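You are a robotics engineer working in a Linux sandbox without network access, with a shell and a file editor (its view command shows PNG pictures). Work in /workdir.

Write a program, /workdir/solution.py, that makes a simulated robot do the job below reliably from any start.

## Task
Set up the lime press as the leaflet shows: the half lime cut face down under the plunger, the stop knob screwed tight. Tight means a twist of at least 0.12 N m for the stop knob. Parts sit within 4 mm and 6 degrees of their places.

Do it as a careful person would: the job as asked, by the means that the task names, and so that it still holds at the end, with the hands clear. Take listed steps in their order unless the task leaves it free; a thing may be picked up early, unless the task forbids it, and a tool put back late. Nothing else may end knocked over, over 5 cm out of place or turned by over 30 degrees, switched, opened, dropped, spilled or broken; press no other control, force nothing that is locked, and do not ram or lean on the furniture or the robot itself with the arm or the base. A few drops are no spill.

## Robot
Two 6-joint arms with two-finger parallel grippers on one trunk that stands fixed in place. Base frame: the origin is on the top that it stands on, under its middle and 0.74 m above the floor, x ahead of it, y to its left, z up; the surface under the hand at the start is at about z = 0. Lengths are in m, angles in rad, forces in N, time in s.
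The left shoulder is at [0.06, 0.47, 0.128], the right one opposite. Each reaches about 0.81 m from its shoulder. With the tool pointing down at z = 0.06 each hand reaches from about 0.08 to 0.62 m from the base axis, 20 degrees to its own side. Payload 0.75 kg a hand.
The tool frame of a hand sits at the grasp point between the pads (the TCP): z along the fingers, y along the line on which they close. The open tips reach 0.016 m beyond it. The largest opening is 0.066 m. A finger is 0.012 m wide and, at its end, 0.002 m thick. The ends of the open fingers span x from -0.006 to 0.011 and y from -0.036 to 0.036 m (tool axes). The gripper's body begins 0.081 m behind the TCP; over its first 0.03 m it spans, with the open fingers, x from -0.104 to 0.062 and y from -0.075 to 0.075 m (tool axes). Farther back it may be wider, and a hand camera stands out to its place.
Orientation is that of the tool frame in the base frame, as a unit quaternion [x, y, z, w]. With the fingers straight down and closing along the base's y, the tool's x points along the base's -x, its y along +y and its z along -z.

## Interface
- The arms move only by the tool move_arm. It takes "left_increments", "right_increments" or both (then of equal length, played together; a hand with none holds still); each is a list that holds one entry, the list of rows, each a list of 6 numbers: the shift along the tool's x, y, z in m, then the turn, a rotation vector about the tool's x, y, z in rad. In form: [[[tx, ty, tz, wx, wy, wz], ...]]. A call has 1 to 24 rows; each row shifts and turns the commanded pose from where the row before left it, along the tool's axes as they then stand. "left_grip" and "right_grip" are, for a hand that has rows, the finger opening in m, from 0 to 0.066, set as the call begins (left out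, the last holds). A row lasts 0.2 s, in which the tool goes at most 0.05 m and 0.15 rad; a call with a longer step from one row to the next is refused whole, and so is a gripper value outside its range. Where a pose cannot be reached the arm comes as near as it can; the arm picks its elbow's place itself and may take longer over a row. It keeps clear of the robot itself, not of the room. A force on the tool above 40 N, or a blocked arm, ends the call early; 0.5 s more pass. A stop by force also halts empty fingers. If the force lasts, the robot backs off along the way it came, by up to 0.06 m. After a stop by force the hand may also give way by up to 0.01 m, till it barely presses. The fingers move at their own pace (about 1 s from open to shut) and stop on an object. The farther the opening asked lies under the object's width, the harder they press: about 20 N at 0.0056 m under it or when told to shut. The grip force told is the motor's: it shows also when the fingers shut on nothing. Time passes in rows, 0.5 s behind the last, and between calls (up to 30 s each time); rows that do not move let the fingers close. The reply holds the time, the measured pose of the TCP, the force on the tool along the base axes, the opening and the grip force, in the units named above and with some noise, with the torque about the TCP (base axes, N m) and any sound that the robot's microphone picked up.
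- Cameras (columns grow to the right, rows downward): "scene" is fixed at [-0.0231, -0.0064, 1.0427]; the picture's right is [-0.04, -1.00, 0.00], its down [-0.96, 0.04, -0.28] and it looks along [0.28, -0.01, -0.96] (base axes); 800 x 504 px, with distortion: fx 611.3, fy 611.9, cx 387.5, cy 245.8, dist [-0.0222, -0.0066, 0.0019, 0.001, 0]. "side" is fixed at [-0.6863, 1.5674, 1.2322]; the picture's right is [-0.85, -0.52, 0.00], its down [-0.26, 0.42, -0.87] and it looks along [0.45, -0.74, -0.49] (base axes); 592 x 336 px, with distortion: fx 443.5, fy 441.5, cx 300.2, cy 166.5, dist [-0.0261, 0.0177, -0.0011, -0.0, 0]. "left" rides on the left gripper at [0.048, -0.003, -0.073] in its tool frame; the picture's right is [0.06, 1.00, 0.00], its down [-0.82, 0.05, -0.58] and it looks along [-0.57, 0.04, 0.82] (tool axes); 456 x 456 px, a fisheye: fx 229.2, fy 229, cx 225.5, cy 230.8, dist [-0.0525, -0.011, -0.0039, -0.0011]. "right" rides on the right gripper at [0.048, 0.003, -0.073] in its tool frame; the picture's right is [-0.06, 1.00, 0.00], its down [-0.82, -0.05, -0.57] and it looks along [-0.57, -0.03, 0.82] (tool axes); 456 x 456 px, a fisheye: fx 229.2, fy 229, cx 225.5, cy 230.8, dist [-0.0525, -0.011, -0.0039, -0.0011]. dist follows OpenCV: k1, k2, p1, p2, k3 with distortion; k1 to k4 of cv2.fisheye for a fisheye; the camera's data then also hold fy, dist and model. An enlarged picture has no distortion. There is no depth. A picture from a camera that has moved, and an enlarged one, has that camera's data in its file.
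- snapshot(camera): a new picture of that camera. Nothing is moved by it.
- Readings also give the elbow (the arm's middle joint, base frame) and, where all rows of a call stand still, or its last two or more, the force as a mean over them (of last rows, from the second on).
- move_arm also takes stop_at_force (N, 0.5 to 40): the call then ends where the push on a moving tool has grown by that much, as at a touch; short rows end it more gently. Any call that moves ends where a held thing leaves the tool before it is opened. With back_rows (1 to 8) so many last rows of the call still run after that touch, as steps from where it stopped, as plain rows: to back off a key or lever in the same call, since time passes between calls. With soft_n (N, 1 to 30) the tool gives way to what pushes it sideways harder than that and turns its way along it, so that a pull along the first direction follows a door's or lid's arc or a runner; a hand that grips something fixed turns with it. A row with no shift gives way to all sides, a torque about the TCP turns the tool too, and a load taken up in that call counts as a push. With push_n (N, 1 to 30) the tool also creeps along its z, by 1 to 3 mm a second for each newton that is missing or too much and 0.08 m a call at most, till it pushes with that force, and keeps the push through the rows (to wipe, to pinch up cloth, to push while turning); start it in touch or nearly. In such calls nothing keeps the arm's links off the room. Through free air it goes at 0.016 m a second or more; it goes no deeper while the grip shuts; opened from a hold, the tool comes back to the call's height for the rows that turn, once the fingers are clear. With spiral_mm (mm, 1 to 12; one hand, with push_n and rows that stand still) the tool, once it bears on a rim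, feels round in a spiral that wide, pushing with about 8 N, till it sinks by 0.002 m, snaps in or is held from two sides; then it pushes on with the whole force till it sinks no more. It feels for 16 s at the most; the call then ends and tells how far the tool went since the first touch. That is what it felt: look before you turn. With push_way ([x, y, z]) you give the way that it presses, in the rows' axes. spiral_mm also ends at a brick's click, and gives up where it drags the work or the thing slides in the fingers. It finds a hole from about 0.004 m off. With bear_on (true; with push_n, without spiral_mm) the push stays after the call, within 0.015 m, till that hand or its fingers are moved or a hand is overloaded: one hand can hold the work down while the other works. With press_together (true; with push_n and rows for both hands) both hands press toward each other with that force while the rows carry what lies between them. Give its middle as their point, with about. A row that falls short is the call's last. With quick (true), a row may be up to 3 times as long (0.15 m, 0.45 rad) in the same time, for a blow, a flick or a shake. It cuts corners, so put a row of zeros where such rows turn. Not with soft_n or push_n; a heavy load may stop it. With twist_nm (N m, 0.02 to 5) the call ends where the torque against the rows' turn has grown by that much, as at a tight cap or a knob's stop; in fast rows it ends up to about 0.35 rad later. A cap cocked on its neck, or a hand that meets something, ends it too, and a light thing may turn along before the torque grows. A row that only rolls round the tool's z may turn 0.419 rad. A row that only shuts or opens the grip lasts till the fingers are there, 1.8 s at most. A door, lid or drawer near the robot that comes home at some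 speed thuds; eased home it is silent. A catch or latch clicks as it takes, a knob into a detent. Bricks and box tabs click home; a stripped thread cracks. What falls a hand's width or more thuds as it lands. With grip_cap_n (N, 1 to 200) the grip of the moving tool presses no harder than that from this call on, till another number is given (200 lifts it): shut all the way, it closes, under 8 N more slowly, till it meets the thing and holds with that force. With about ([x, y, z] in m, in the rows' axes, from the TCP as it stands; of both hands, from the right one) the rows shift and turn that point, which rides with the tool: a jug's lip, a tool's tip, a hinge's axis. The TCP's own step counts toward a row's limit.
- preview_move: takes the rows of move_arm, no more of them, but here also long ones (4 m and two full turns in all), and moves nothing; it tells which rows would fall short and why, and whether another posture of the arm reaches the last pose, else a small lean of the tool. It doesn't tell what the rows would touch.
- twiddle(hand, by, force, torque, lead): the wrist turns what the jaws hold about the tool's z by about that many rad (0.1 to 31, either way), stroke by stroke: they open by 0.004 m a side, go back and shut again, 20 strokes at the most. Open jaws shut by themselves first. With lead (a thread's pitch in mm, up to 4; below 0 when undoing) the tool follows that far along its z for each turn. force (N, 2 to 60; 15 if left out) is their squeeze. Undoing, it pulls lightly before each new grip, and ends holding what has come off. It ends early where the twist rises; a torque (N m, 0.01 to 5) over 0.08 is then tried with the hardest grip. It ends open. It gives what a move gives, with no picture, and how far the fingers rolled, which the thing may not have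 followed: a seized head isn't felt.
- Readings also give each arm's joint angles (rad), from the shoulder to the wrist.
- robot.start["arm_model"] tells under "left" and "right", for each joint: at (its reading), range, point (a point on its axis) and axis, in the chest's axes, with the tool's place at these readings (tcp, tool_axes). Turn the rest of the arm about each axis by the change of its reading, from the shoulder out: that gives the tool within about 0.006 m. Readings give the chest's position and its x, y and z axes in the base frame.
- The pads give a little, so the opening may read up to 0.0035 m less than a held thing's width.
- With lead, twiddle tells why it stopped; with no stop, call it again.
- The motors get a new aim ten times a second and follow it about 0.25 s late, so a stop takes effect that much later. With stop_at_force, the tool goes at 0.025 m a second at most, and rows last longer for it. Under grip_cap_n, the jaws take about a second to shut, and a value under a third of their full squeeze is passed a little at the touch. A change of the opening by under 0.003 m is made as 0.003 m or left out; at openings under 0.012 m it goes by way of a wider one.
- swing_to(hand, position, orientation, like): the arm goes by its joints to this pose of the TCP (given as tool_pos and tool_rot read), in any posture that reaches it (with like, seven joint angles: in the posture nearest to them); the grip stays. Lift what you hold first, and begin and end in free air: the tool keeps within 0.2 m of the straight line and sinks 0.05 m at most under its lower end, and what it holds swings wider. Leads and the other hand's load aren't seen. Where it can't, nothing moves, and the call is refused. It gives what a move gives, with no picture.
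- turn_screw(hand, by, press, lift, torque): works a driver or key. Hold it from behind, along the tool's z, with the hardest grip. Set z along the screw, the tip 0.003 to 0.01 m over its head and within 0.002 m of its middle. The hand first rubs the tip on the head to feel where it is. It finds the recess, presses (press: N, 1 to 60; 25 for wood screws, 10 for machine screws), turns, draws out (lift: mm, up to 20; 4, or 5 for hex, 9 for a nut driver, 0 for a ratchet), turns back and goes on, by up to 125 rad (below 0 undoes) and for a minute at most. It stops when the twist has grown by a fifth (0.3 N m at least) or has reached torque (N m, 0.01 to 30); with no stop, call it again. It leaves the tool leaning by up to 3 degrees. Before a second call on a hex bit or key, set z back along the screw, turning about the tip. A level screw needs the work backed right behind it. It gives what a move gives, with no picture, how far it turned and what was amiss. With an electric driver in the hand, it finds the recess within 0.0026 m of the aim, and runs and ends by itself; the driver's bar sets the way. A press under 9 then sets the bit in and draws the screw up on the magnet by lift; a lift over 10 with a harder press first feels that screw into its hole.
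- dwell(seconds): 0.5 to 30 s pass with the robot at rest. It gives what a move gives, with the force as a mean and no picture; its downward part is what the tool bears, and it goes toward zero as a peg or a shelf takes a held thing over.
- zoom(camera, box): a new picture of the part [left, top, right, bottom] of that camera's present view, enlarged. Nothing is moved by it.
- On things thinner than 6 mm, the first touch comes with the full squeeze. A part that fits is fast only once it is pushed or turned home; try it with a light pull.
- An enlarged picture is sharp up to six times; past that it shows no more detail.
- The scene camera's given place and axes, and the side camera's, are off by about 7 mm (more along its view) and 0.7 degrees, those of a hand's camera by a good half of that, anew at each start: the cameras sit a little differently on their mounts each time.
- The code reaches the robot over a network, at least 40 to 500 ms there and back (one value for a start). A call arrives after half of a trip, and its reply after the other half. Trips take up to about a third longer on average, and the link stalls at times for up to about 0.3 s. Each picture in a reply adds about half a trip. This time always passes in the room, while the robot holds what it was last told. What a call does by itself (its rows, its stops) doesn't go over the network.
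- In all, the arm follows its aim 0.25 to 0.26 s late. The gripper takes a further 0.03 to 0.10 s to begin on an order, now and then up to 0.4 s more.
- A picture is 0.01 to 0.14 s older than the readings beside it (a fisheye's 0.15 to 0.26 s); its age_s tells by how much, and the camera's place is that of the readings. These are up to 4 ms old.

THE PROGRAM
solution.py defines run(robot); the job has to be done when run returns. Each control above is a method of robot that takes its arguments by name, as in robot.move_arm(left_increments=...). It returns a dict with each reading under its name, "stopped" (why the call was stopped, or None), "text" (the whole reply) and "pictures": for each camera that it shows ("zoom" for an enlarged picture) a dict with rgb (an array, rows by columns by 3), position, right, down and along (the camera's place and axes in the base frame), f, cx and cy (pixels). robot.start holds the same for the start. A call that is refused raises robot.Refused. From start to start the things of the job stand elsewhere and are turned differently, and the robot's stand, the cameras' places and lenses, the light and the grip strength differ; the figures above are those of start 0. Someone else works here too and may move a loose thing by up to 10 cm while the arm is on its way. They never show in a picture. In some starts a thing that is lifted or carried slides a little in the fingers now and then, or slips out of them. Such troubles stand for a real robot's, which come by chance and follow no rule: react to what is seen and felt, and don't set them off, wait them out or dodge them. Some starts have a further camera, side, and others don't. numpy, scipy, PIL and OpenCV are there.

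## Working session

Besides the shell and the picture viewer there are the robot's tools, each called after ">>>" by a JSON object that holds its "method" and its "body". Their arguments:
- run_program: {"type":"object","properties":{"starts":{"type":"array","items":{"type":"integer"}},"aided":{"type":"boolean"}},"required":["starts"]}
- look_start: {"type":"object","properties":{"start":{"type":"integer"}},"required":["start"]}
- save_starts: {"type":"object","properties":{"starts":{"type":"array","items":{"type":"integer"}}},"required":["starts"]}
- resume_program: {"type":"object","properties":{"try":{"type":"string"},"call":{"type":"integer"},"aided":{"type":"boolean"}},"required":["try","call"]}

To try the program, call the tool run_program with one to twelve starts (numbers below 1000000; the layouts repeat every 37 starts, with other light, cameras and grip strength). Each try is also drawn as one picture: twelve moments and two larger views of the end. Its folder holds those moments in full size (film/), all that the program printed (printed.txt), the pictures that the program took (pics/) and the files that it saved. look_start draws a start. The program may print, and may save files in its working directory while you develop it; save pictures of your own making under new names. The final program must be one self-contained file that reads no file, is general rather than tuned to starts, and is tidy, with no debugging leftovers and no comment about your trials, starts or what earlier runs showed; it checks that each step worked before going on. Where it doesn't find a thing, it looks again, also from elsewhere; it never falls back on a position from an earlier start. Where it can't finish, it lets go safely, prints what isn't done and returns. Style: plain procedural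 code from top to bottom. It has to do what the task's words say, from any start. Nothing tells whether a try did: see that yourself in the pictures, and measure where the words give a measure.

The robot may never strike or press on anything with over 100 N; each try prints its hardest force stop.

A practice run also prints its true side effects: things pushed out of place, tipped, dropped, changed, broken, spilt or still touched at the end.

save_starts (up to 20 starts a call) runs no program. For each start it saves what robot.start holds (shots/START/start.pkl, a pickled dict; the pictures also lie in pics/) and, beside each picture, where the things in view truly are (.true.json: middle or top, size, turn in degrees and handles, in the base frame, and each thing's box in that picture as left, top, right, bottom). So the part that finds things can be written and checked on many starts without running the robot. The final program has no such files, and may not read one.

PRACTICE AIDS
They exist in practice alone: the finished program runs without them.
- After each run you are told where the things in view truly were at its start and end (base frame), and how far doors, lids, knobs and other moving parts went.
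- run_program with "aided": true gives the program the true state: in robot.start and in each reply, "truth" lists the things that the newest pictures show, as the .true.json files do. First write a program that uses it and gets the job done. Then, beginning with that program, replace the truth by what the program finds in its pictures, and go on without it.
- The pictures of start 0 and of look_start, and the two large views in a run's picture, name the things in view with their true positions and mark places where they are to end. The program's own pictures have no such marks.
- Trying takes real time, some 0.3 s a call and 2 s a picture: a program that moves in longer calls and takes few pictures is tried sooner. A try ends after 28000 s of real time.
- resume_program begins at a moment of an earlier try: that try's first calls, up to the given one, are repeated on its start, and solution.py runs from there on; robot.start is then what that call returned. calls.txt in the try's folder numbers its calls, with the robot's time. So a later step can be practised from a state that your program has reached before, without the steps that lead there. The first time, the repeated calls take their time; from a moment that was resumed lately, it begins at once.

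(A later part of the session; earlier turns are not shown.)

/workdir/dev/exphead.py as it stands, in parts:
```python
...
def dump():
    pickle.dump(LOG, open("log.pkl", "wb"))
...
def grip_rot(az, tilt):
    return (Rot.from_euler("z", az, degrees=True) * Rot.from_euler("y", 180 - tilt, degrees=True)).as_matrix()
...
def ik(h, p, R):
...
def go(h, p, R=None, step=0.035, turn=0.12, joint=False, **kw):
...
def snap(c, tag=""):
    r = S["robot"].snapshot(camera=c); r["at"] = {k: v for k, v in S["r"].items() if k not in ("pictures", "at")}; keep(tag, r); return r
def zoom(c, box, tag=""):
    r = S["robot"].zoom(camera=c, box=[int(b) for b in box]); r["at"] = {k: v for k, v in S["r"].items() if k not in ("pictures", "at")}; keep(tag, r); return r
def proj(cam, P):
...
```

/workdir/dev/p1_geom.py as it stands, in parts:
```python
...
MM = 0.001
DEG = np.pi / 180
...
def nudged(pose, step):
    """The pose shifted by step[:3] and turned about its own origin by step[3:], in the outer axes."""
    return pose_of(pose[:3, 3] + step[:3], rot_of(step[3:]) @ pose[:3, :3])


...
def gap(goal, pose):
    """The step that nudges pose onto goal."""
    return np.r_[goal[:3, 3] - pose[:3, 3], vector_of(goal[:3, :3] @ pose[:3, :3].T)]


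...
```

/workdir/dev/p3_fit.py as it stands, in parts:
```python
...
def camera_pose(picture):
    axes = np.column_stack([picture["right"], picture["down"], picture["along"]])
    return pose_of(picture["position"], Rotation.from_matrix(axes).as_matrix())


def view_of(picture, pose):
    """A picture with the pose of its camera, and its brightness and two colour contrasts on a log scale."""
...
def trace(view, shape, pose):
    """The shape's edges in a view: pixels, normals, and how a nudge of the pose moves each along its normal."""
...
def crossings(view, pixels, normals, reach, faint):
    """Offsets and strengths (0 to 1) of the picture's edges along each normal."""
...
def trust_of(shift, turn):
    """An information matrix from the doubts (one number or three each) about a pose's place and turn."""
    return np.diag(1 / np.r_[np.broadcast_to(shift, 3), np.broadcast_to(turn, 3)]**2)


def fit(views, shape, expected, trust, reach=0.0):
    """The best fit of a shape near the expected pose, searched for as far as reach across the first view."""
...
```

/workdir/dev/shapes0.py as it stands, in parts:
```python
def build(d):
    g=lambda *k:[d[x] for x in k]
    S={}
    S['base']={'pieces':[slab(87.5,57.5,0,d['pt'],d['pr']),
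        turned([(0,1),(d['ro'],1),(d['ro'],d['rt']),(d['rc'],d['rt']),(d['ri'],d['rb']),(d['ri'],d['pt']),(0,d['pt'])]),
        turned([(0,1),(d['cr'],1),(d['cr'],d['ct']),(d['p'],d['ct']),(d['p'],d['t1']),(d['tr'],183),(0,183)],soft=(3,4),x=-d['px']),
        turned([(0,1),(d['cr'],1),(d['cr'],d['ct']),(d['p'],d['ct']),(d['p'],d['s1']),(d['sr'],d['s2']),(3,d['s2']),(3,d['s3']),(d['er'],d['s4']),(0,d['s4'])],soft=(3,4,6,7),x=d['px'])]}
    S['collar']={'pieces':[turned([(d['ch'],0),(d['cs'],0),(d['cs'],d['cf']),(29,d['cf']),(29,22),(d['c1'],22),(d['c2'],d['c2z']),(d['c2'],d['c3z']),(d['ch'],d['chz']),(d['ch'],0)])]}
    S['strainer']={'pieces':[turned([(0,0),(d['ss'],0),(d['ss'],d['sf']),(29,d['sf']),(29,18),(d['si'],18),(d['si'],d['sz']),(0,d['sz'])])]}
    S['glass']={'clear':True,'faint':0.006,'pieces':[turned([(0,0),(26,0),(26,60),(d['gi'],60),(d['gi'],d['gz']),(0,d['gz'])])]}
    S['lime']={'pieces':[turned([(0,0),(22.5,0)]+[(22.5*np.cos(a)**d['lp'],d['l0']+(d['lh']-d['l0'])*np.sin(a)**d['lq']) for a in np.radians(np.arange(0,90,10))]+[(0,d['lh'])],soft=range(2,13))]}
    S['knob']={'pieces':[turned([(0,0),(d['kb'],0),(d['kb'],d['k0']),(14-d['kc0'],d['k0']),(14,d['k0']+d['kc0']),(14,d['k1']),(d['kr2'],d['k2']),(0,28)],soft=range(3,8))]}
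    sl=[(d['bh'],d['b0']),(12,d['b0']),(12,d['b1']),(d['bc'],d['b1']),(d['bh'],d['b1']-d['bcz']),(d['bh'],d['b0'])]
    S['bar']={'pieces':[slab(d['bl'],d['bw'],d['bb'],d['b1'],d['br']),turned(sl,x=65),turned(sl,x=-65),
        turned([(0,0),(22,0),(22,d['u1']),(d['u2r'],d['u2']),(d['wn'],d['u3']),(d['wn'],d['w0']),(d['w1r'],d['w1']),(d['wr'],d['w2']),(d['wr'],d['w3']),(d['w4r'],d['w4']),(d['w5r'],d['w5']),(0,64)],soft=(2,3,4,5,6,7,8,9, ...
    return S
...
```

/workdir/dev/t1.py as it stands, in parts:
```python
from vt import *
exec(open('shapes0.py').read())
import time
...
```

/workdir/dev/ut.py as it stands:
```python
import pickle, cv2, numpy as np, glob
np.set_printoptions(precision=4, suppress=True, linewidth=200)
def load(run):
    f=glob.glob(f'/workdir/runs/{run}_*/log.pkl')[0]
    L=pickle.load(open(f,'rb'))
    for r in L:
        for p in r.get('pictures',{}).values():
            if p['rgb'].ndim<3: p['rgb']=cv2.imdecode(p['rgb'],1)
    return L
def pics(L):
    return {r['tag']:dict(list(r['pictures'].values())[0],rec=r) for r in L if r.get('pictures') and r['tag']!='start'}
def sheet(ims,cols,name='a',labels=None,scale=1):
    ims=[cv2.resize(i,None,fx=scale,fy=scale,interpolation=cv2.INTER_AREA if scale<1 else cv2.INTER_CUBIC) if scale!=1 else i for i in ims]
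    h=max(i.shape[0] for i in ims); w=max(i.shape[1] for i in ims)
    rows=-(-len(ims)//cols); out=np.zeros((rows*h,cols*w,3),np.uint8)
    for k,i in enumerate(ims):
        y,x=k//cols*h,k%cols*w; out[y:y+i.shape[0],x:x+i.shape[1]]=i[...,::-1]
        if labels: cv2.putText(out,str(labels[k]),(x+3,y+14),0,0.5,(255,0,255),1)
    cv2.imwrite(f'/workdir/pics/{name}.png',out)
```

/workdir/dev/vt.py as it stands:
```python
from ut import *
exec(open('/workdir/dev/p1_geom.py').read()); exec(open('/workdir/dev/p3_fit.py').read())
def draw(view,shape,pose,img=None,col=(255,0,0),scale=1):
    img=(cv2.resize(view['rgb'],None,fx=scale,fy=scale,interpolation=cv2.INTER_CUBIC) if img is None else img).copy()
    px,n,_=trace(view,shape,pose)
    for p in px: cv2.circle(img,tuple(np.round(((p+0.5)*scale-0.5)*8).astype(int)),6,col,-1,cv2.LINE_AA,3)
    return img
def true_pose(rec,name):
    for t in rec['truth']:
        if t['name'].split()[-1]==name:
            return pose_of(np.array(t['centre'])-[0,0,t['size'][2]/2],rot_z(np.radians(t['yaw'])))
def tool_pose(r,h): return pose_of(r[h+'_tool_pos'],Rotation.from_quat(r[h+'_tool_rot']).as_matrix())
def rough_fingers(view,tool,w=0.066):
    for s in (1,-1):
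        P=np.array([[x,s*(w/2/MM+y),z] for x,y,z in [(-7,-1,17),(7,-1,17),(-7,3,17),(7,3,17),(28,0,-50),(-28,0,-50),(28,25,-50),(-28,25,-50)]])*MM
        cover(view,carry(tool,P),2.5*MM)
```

View /workdir/pics/b.png

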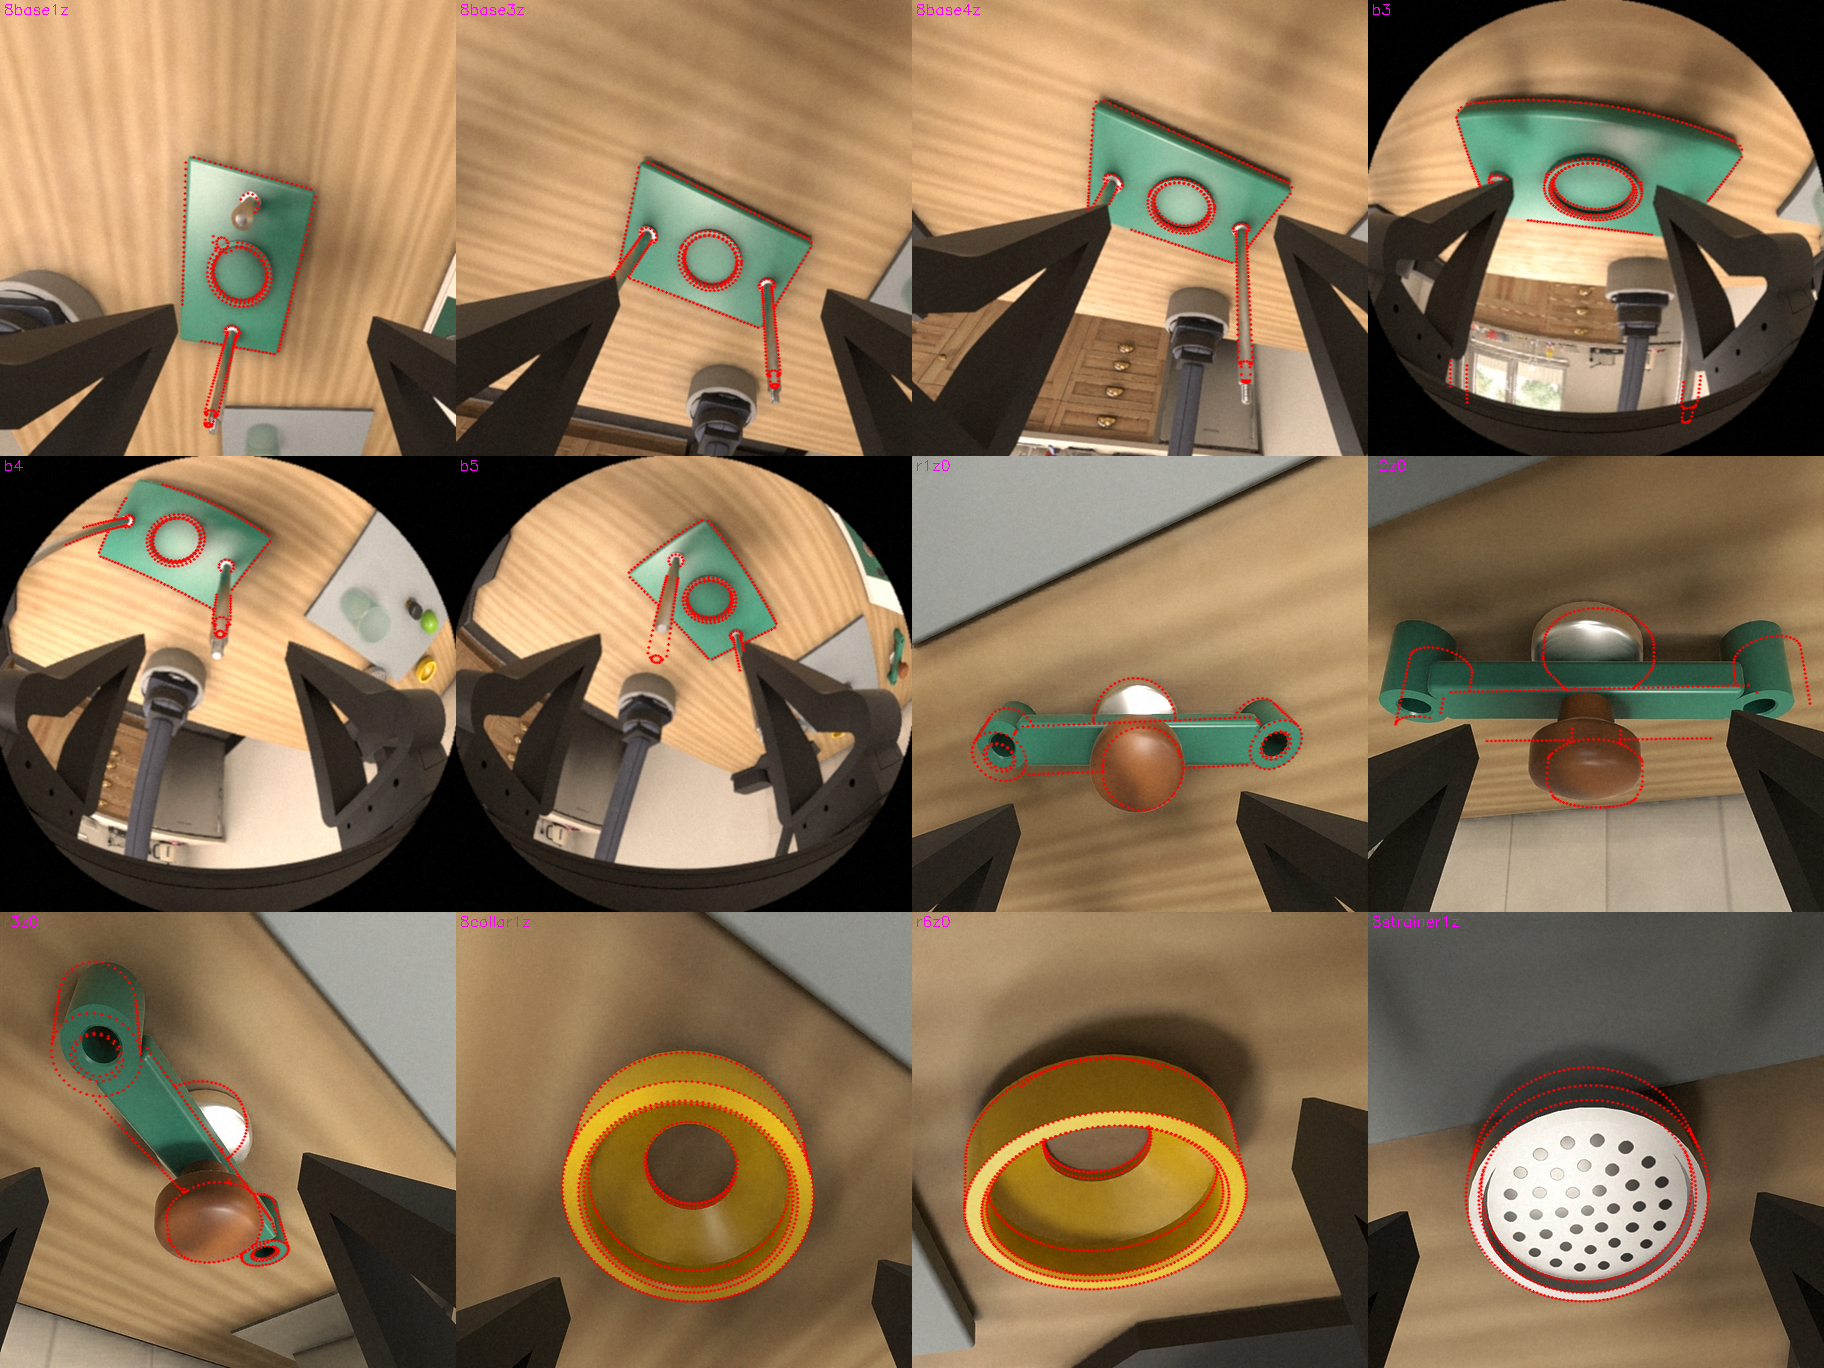

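View /workdir/pics/c.png

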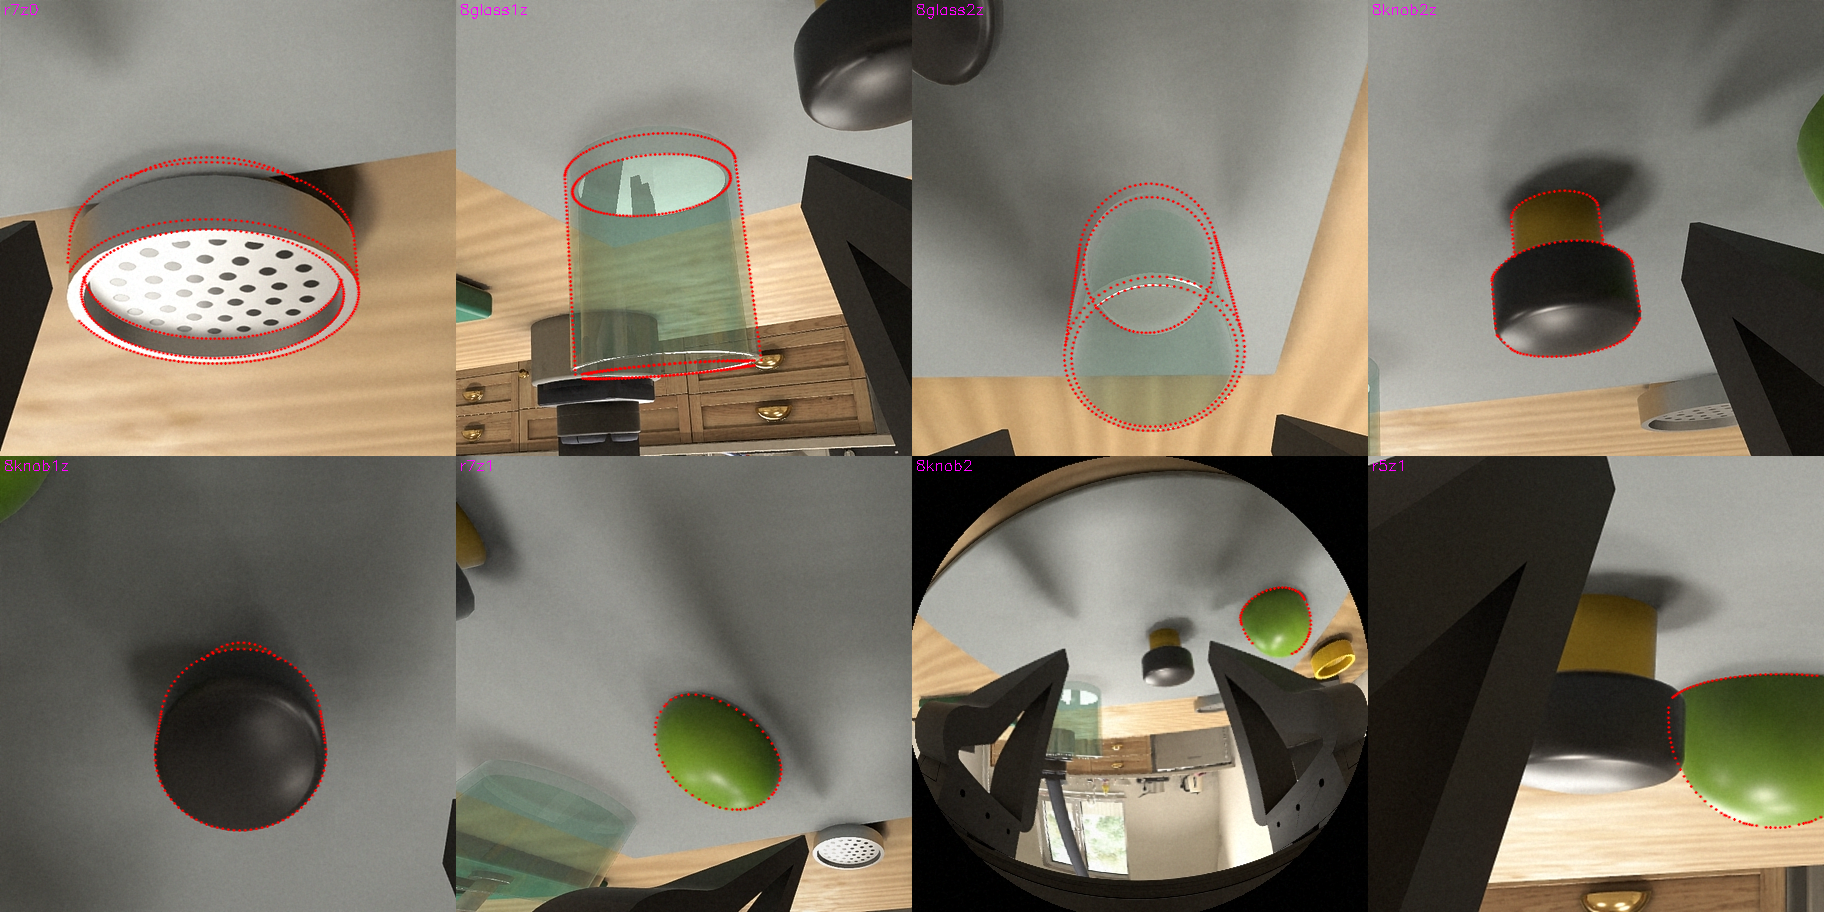

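```bash
cd /workdir/dev && cat > ba.py <<'E'
from vt import *
from scipy.spatial import cKDTree
import json
def zoomfile(run,n):
    f=glob.glob(f'/workdir/runs/{run}_*/pics/{n}_zoom.png')[0]
    j=json.load(open(f[:-3]+'json')); j={k:np.array(v) if isinstance(v,list) else v for k,v in j.items()}
    j['rgb']=cv2.imread(f)[...,::-1].copy(); return j
def bundle(build,D,name,keys,groups,widths=(6,4,3,3,2,2,1.5,1.2,1,1),sig=3.0,trust=None):
    # groups: list of [views, pose, expected]
    D=dict(D); D0=dict(D); K=len(keys)
    for w in widths:
        sh=build(D)[name]; shp=[build({**D,k:D[k]+0.02})[name] for k in keys]
        bands=[]
        for gi,(views,T,T0) in enumerate(groups):
            for v in views:
                px,n,J=trace(v,sh,T)
                if len(px)<3: continue
                JD=np.zeros((len(px),K))
                for ki,s2 in enumerate(shp):
                    p2,n2,_=trace(v,s2,T); d,i=cKDTree(np.c_[p2,n2*10]).query(np.c_[px,n*10])
                    JD[:,ki]=np.where(d<0.6,((p2[i]-px)*n).sum(1)/0.02,0)
                JJ=np.zeros((len(px),K+6*len(groups))); JJ[:,:K]=JD; JJ[:,K+6*gi:K+6*gi+6]=J
                bands.append((JJ,*crossings(v,px,n,int(3*w+2),sh.get('faint',0.015))))
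        J,pl,st=(np.concatenate(c) for c in zip(*bands))
        tr=np.r_[np.full(K,1/sig**2),np.tile(np.diag(trust_of(0.02,4*DEG) if trust is None else trust),len(groups))]
        pull=np.r_[[D0[k]-D[k] for k in keys],np.concatenate([gap(g[2],g[1]) for g in groups])]
        step=np.zeros(len(tr))
        for _ in range(8):
            wt=st*np.exp(-.5*((pl-(J@step)[:,None])/w)**2); tot=wt.sum(1); aim=(wt*pl).sum(1)/(tot+1e-9); b=tot/(tot+.15)/(10*w*w)
            I=np.diag(tr)+J.T@(J*b[:,None]); step=np.linalg.solve(I,J.T@(b*aim)+tr*pull)
        for ki,k in enumerate(keys): D[k]+=step[ki]
        for gi,g in enumerate(groups): g[1]=nudged(g[1],step[K+6*gi:K+6*gi+6])
    sd=np.sqrt(np.diag(np.linalg.inv(I)))
    print(name,'share %.2f'%wt.max(1).mean(),', '.join(f'{k}={D[k]:.2f}±{sd[i]:.2f}' for i,k in enumerate(keys)))
    return D
E
cat > t2.py <<'E'
from ba import *
exec(open('shapes0.py').read().replace("(d['tr'],183),(0,183)","(d['tr'],d['t2']),(0,d['t2'])"))
P={**{'8'+k:v for k,v in pics(load('008')).items()},**pics(load('009'))}
D.update(t2=173,t1=168,s1=169,s2=171,s3=181,s4=183, b1=32,bb=20,b0=4,wr=18,sf=8,si=25,sz=14,w0=44,w1=45,w2=48)
def group(name,ks,D,T0=None):
    vs=[]
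    for k in ks:
        p=P[k] if isinstance(k,str) else k; v=view_of(p,camera_pose(p))
        if 'rec' in p: rough_fingers(v,tool_pose(p['rec']['at'],'left' if name=='base' else 'right'))
        vs.append(v)
    T0=true_pose(P[ks[0] if isinstance(ks[0],str) else 'b1']['rec'],name)
    T=fit(vs[:1],build(D)[name],T0,trust_of(0.012,3*DEG),0.03)[0]
    return [vs,T,T0]
ims=[]
G=[group('base',ks,D) for ks in (['8base1z','8base1'],['8base2z'],['8base3z'],['8base4z'],['b2','b2z1'],['b3','b3z1'],['b4','b4z2','b4z1'],['b5','b5z3','b5z1'],[zoomfile('004','006')])]
D=bundle(build,D,'base','pt ro rt rc ri rb cr ct t1 t2 tr px s1 sr s2 s3 er s4 p'.split(),G)
for g in G: x=gap(g[1],g[2]); print((x[:3]/MM).round(1),(x[3:]/DEG).round(1))
ims+=[draw(G[a][0][b],build(D)['base'],G[a][1])[:456,-620:][:,:456] for a,b in ((0,0),(5,1),(6,1),(7,1))]
G=[group('bar',ks,D) for ks in (['r1z0','r1z2','r1z3','r1z1'],['r2z0','r2z1','r2z2','r2z3'],['r3z0','r3z1','r3z2','r3z3'],['8bar2z'],['8bar1'],[zoomfile('004','007')])]
D=bundle(build,D,'bar','bh b0 b1 bc bcz bl bw bb u1 u2r u2 wn w0 w1r w1 wr w2 w3 w4r w4 w5'.split(),G,widths=(10,8,6,4,3,3,2,2,1.5,1.2,1,1))
for g in G: x=gap(g[1],g[2]); print((x[:3]/MM).round(1),(x[3:]/DEG).round(1))
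ims+=[draw(G[a][0][b],build(D)['bar'],G[a][1]) for a,b in ((0,0),(1,1),(1,2),(2,0))]
sheet(ims,4,'b')
pickle.dump(D,open('D.pkl','wb'))
E
python3 t2.py
```

```text
base share 0.66 pt=9.12±0.40, ro=32.24±0.06, rt=13.41±0.35, rc=26.45±0.05, ri=26.30±0.06, rb=9.30±0.40, cr=8.84±0.09, ct=13.72±0.46, t1=170.68±1.20, t2=177.74±0.92, tr=2.44±0.18, px=65.69±0.10, s1=167.68±1.31, sr=4.36±0.16, s2=168.98±0.64, s3=176.86±1.48, er=2.23±0.27, s4=178.06±0.72, p=4.65±0.03
[-25.7  -2.8   6.5] [ 1.5  3.1 -1.5]
[-23.1  -3.7   3.3] [-2.2  3.6 -1.5]
[-18.    2.4   7.5] [-2.   3.6 -1.9]
[-14.7   0.7  10.8] [-1.7  2.  -1.3]
[-12.3  -0.1  10.6] [-2.5  1.8 -0.7]
[-9.8  0.6  9. ] [-0.9  7.1  4.8]
[-14.4   1.    7.6] [-0.9 -0.3 -1.3]
[-19.3  -3.6  10.2] [-1.3  1.4 -1.1]
[-4.3 -2.  -8.2] [ 0.1  0.4 -0.2]
bar share 0.62 bh=7.93±0.19, b0=3.38±0.15, b1=29.15±0.12, bc=2.89±0.07, bcz=1.00±3.00, bl=56.41±0.19, bw=10.41±0.04, bb=23.70±0.14, u1=5.58±0.23, u2r=16.19±1.92, u2=13.16±2.35, wn=7.82±0.12, w0=44.00±3.00, w1r=14.87±2.09, w1=44.36±1.23, wr=19.83±0.05, w2=47.40±0.17, w3=56.76±0.22, w4r=18.14±0.26, w4=59.35±0.22, w5=62.43±0.23
[ 0.4  2.2 -2.5] [ 1.5  0.3 -2.4]
[-0.2 -5.3 -5.6] [ 0.8  0.9 -1.6]
[ 3.4  3.1 -0. ] [ 1.7  0.6 -2.8]
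[ 12.4  -5.4 -17.3] [ 3.3 -3.  -0. ]
[ 2.2  0.9 -4.7] [ 1.   0.1 -2.4]
[ -6.   -5.3 -10.4] [-0.7 -0.8 -0.4]
```

View /workdir/pics/b.png

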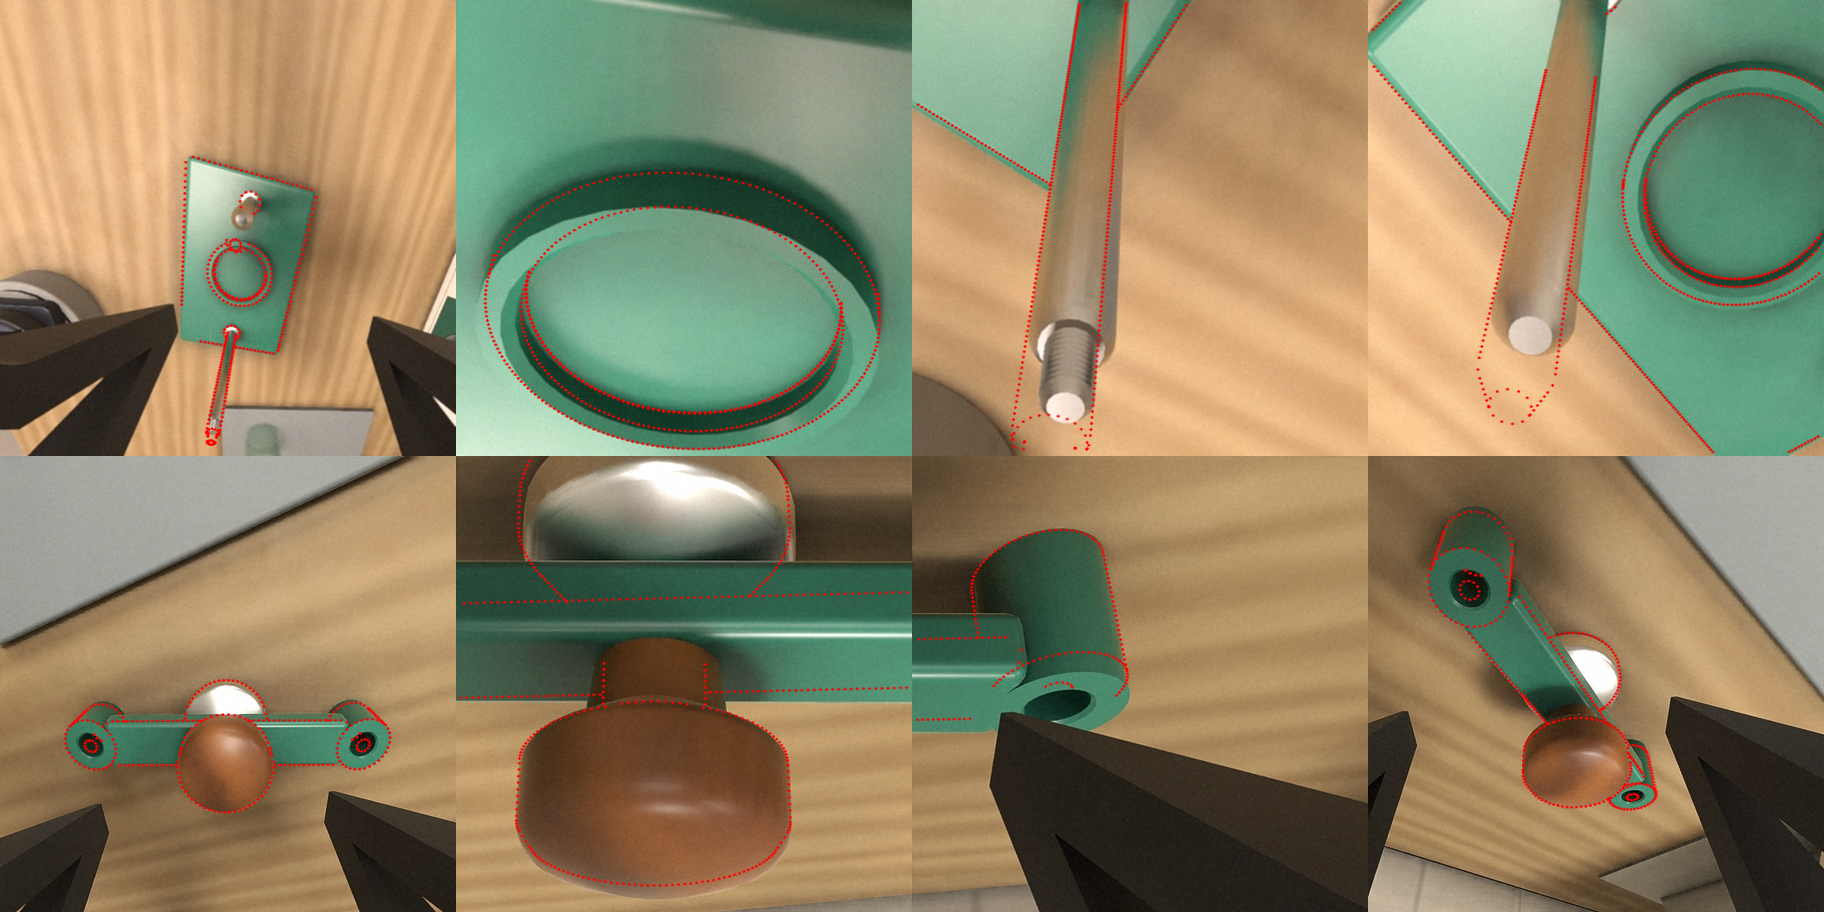

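```bash
cd /workdir/dev && cat exphead.py - > ../solution.py <<'E'
B = np.array([0.25, 0.06, 0.0]); u = np.array([np.cos(np.radians(-20)), np.sin(np.radians(-20)), 0])
bar = np.array([0.47, -0.21, 0.038]); v = np.array([np.cos(np.radians(-19)), np.sin(np.radians(-19)), 0])
PLAN = [
 ("left", [0.33, 0.25, 0.26], -100, 30, "", []),
 ("left", [0.315, 0.24, 0.09], -110, 55, "b1", [(B + [0, 0, 0.09], 90), (B + [0, 0, 0.012], 36), (B + 0.065 * u + [0, 0, 0.16], 25), (B - 0.065 * u + [0, 0, 0.17], 25), (B + 0.065 * u + [0, 0, 0.016], 25), (B - 0.065 * u + [0, 0, 0.016], 25)]),
 ("left", [0.28, 0.15, 0.03], -110, 50, "b2", [(B + [0, 0, 0.012], 60)]),
 ("left", [0.28, 0.15, 0.165], -110, 50, "b3", [(B + [0, 0, 0.165], 95)]),
 ("left", [0.38, 0.14, 0.16], -85, 50, "", []),
 ("left", [0.39, 0.10, 0.03], -85, 50, "lime", [([0.40, 0.03, 0.013], 45)]),
 ("left", [0.33, 0.30, 0.26], -60, 10, "", []),
 ("right", [0.44, -0.33, 0.2], 60, 30, "", []),
 ("right", [0.43, -0.33, 0.04], 71, 55, "r1", [(bar, 90), (bar, 40), (bar + 0.065 * v, 30), (bar - 0.065 * v, 30)]),
 ("right", [0.42, -0.36, 0.12], 120, 45, "", []),
 ("right", [0.37, -0.385, 0.022], 175, 50, "collar", [([0.30, -0.38, 0.011], 55)]),
 ("right", [0.37, -0.33, 0.10], 140, 45, "", []),
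 ("right", [0.36, -0.26, 0.033], 135, 52, "knob", [([0.32, -0.22, 0.024], 35)]),
 ("right", [0.33, -0.30, 0.10], 140, 45, "", []),
 ("right", [0.285, -0.285, 0.030], 145, 50, "strainer", [([0.22, -0.24, 0.019], 55)]),
 ("right", [0.30, -0.30, 0.2], 60, 10, "", [])]
def main(robot):
    for h, p, az, tilt, tag, zs in PLAN:
        go(h, p, grip_rot(az, tilt), joint=True, rest=3, tag=tag)
        if zs:
            cam = snap(h, tag)["pictures"][h]
        for k, (P, half) in enumerate(zs):
            u_, v_ = np.clip(proj(cam, P), half, 456 - half)
            zoom(h, [u_ - half, v_ - half, u_ + half, v_ + half], tag + "z%d" % k)
E
cd .. && python3 - <<'E'
from solution import *
for h,p,az,t,*_ in PLAN: print(h, np.degrees(ik(h,np.array(p),grip_rot(az,t))).round(0))
E
```

```text
left [-23.  -9.  99. -29.  83.  79.]
left [-14.   9. 125. -60.  70. 131.]
left [-33.  17. 126. -71.  52. 132.]
left [-33.  -1. 117. -56.  64. 104.]
left [-30.   5. 111. -59.  47.  91.]
left [-34.  24. 112. -82.  37. 118.]
left [-29. -13.  99.  -5.  86.  31.]
right [  9.  -4. 105.  26.  61. -60.]
right [  -3.   17.  128.   79.   53. -136.]
right [  -2.   20.   95.   37.   92. -130.]
right [   9.   37.   90.   11.  102. -169.]
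right [   7.   20.   99.   31.   94. -141.]
right [  13.   30.  102.   43.   84. -141.]
right [  12.   15.  108.   34.   89. -139.]
right [  16.   22.  117.   37.   81. -149.]
right [ 32. -18. 114.   5.  74. -29.]
```

>>> {"method": "run_program", "body": {"starts": [6], "aided": true}}

```text
start 6: the program ran to its end; ended at 60 s after 41 calls; force stops 0; side effects: none; picture: runs/010_start6/film.png
truly, at the start (base frame, m): lime press base middle [0.25, 0.061, 0.092], turned -20.0 degrees; juice glass middle [0.319, -0.126, 0.04], turned -75.0 degrees; drip collar middle [0.298, -0.377, 0.011], turned -144.0 degrees; pip strainer middle [0.217, -0.242, 0.019], turned -12.0 degrees; half lime middle [0.404, 0.03, 0.013], turned 65.0 degrees; plunger bar middle [0.465, -0.211, 0.038], turned -19.0 degrees; stop knob middle [0.315, -0.221, 0.024], turned -144.0 degrees; lime press leaflet middle [0.564, 0.154, 0.133], turned -91.0 degrees; press board middle [0.309, -0.192, 0.005], turned -89.0 degrees
truly, at the end (base frame, m): lime press base middle [0.25, 0.061, 0.092], turned -20.0 degrees; juice glass middle [0.319, -0.126, 0.04], turned -75.0 degrees; drip collar middle [0.298, -0.377, 0.011], turned -144.0 degrees; pip strainer middle [0.217, -0.242, 0.019], turned -12.0 degrees; half lime middle [0.404, 0.03, 0.013], turned 65.0 degrees; plunger bar middle [0.465, -0.21, 0.038], turned -19.0 degrees; stop knob middle [0.315, -0.221, 0.024], turned -144.0 degrees; press board middle [0.309, -0.192, 0.005], turned -89.0 degrees; lime press leaflet middle [0.564, 0.154, 0.133], turned -91.0 degrees
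 left t 7.7 cmd [0.33 0.25 0.26] err [ 0.6  0.2 -0.8] [0.1 0.4 0.1] F [7.2, -3.5, 2.7] w 0.066 0.0 None []
b1 left t 11.3 cmd [0.315 0.24  0.09 ] err [-1.4 -2.   5.1] [-0.8 -0.4 -0.2] F [1.0, -0.4, 3.3] w 0.066 0.0 None []
b2 left t 14.6 cmd [0.28 0.15 0.03] err [ 0.2 -0.1  6. ] [-0.9 -0.5 -0.4] F [0.1, 0.5, 2.6] w 0.066 0.0 None []
b3 left t 17.6 cmd [0.28  0.15  0.165] err [-2.3  1.8 -5.1] [ 0.1  0.6 -0.1] F [1.8, -0.7, -5.2] w 0.066 0.1 None []
 left t 19.9 cmd [0.38 0.14 0.16] err [-5.3  1.7  1. ] [-0.2 -0.1 -0.7] F [-5.2, 3.4, -0.6] w 0.066 0.2 None []
lime left t 22.5 cmd [0.39 0.1  0.03] err [ 1.2 -0.4  7.8] [-0.9 -0.3 -0. ] F [1.2, 0.1, 3.7] w 0.066 0.0 None []
 left t 28.3 cmd [0.33 0.3  0.26] err [-1.4  2.2 -5.3] [-0.1  0.8 -0.1] F [1.0, -0.7, -2.6] w 0.066 0.0 None []
 right t 33.7 cmd [ 0.44 -0.33  0.2 ] err [ 0.1  0.4 -1.8] [ 0.4  0.8 -0. ] F [4.8, 0.4, 2.8] w 0.066 0.1 None []
r1 right t 38.1 cmd [ 0.43 -0.33  0.04] err [0.7 3.  2.7] [ 0.5 -0.4  0.2] F [1.4, -0.1, 3.7] w 0.066 0.1 None []
 right t 42.4 cmd [ 0.42 -0.36  0.12] err [-1.4 -0.2 -0.4] [ 0.7  0.3 -0.2] F [-8.8, 0.5, -0.4] w 0.066 0.0 None []
collar right t 45.4 cmd [ 0.37  -0.385  0.022] err [-1.6  1.5  1.1] [ 0.6  0.1 -0.5] F [-7.8, -2.3, 1.6] w 0.066 0.1 None []
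 right t 48.3 cmd [ 0.37 -0.33  0.1 ] err [ 0.7  2.6 -4.3] [0.2 0.8 0.4] F [10.6, 1.3, -2.0] w 0.066 0.2 None []
knob right t 50.3 cmd [ 0.36  -0.26   0.033] err [1.3 0.5 3.3] [ 0.3 -0.4  0.1] F [2.3, -0.8, 3.4] w 0.066 0.1 None []
 right t 52.7 cmd [ 0.33 -0.3   0.1 ] err [ 0.2  3.1 -3.8] [0.6 0.3 0.1] F [8.0, 2.5, -4.0] w 0.066 0.1 None []
strainer right t 54.5 cmd [ 0.285 -0.285  0.03 ] err [3.1 1.4 3.4] [ 0.5 -0.5 -0.3] F [2.1, -0.5, 3.5] w 0.066 0.1 None []
 right t 60.2 cmd [ 0.3 -0.3  0.2] err [-2.7 -2.2 -6.5] [-0.4  1.3 -0.1] F [0.7, 0.6, -4.2] w 0.066 0.0 None []
```

```bash
cd /workdir/dev && python3 - <<'E'
from ut import *
P=pics(load('010'))
ks='b1z0 b1z2 b1z3 b2z0 r1z0 r1z1 r1z2 b1z4 limez0 collarz0 knobz0 strainerz0'.split()
sheet([P[k]['rgb'] for k in ks],4,'b',ks)
E
```

```text
(no output)
```

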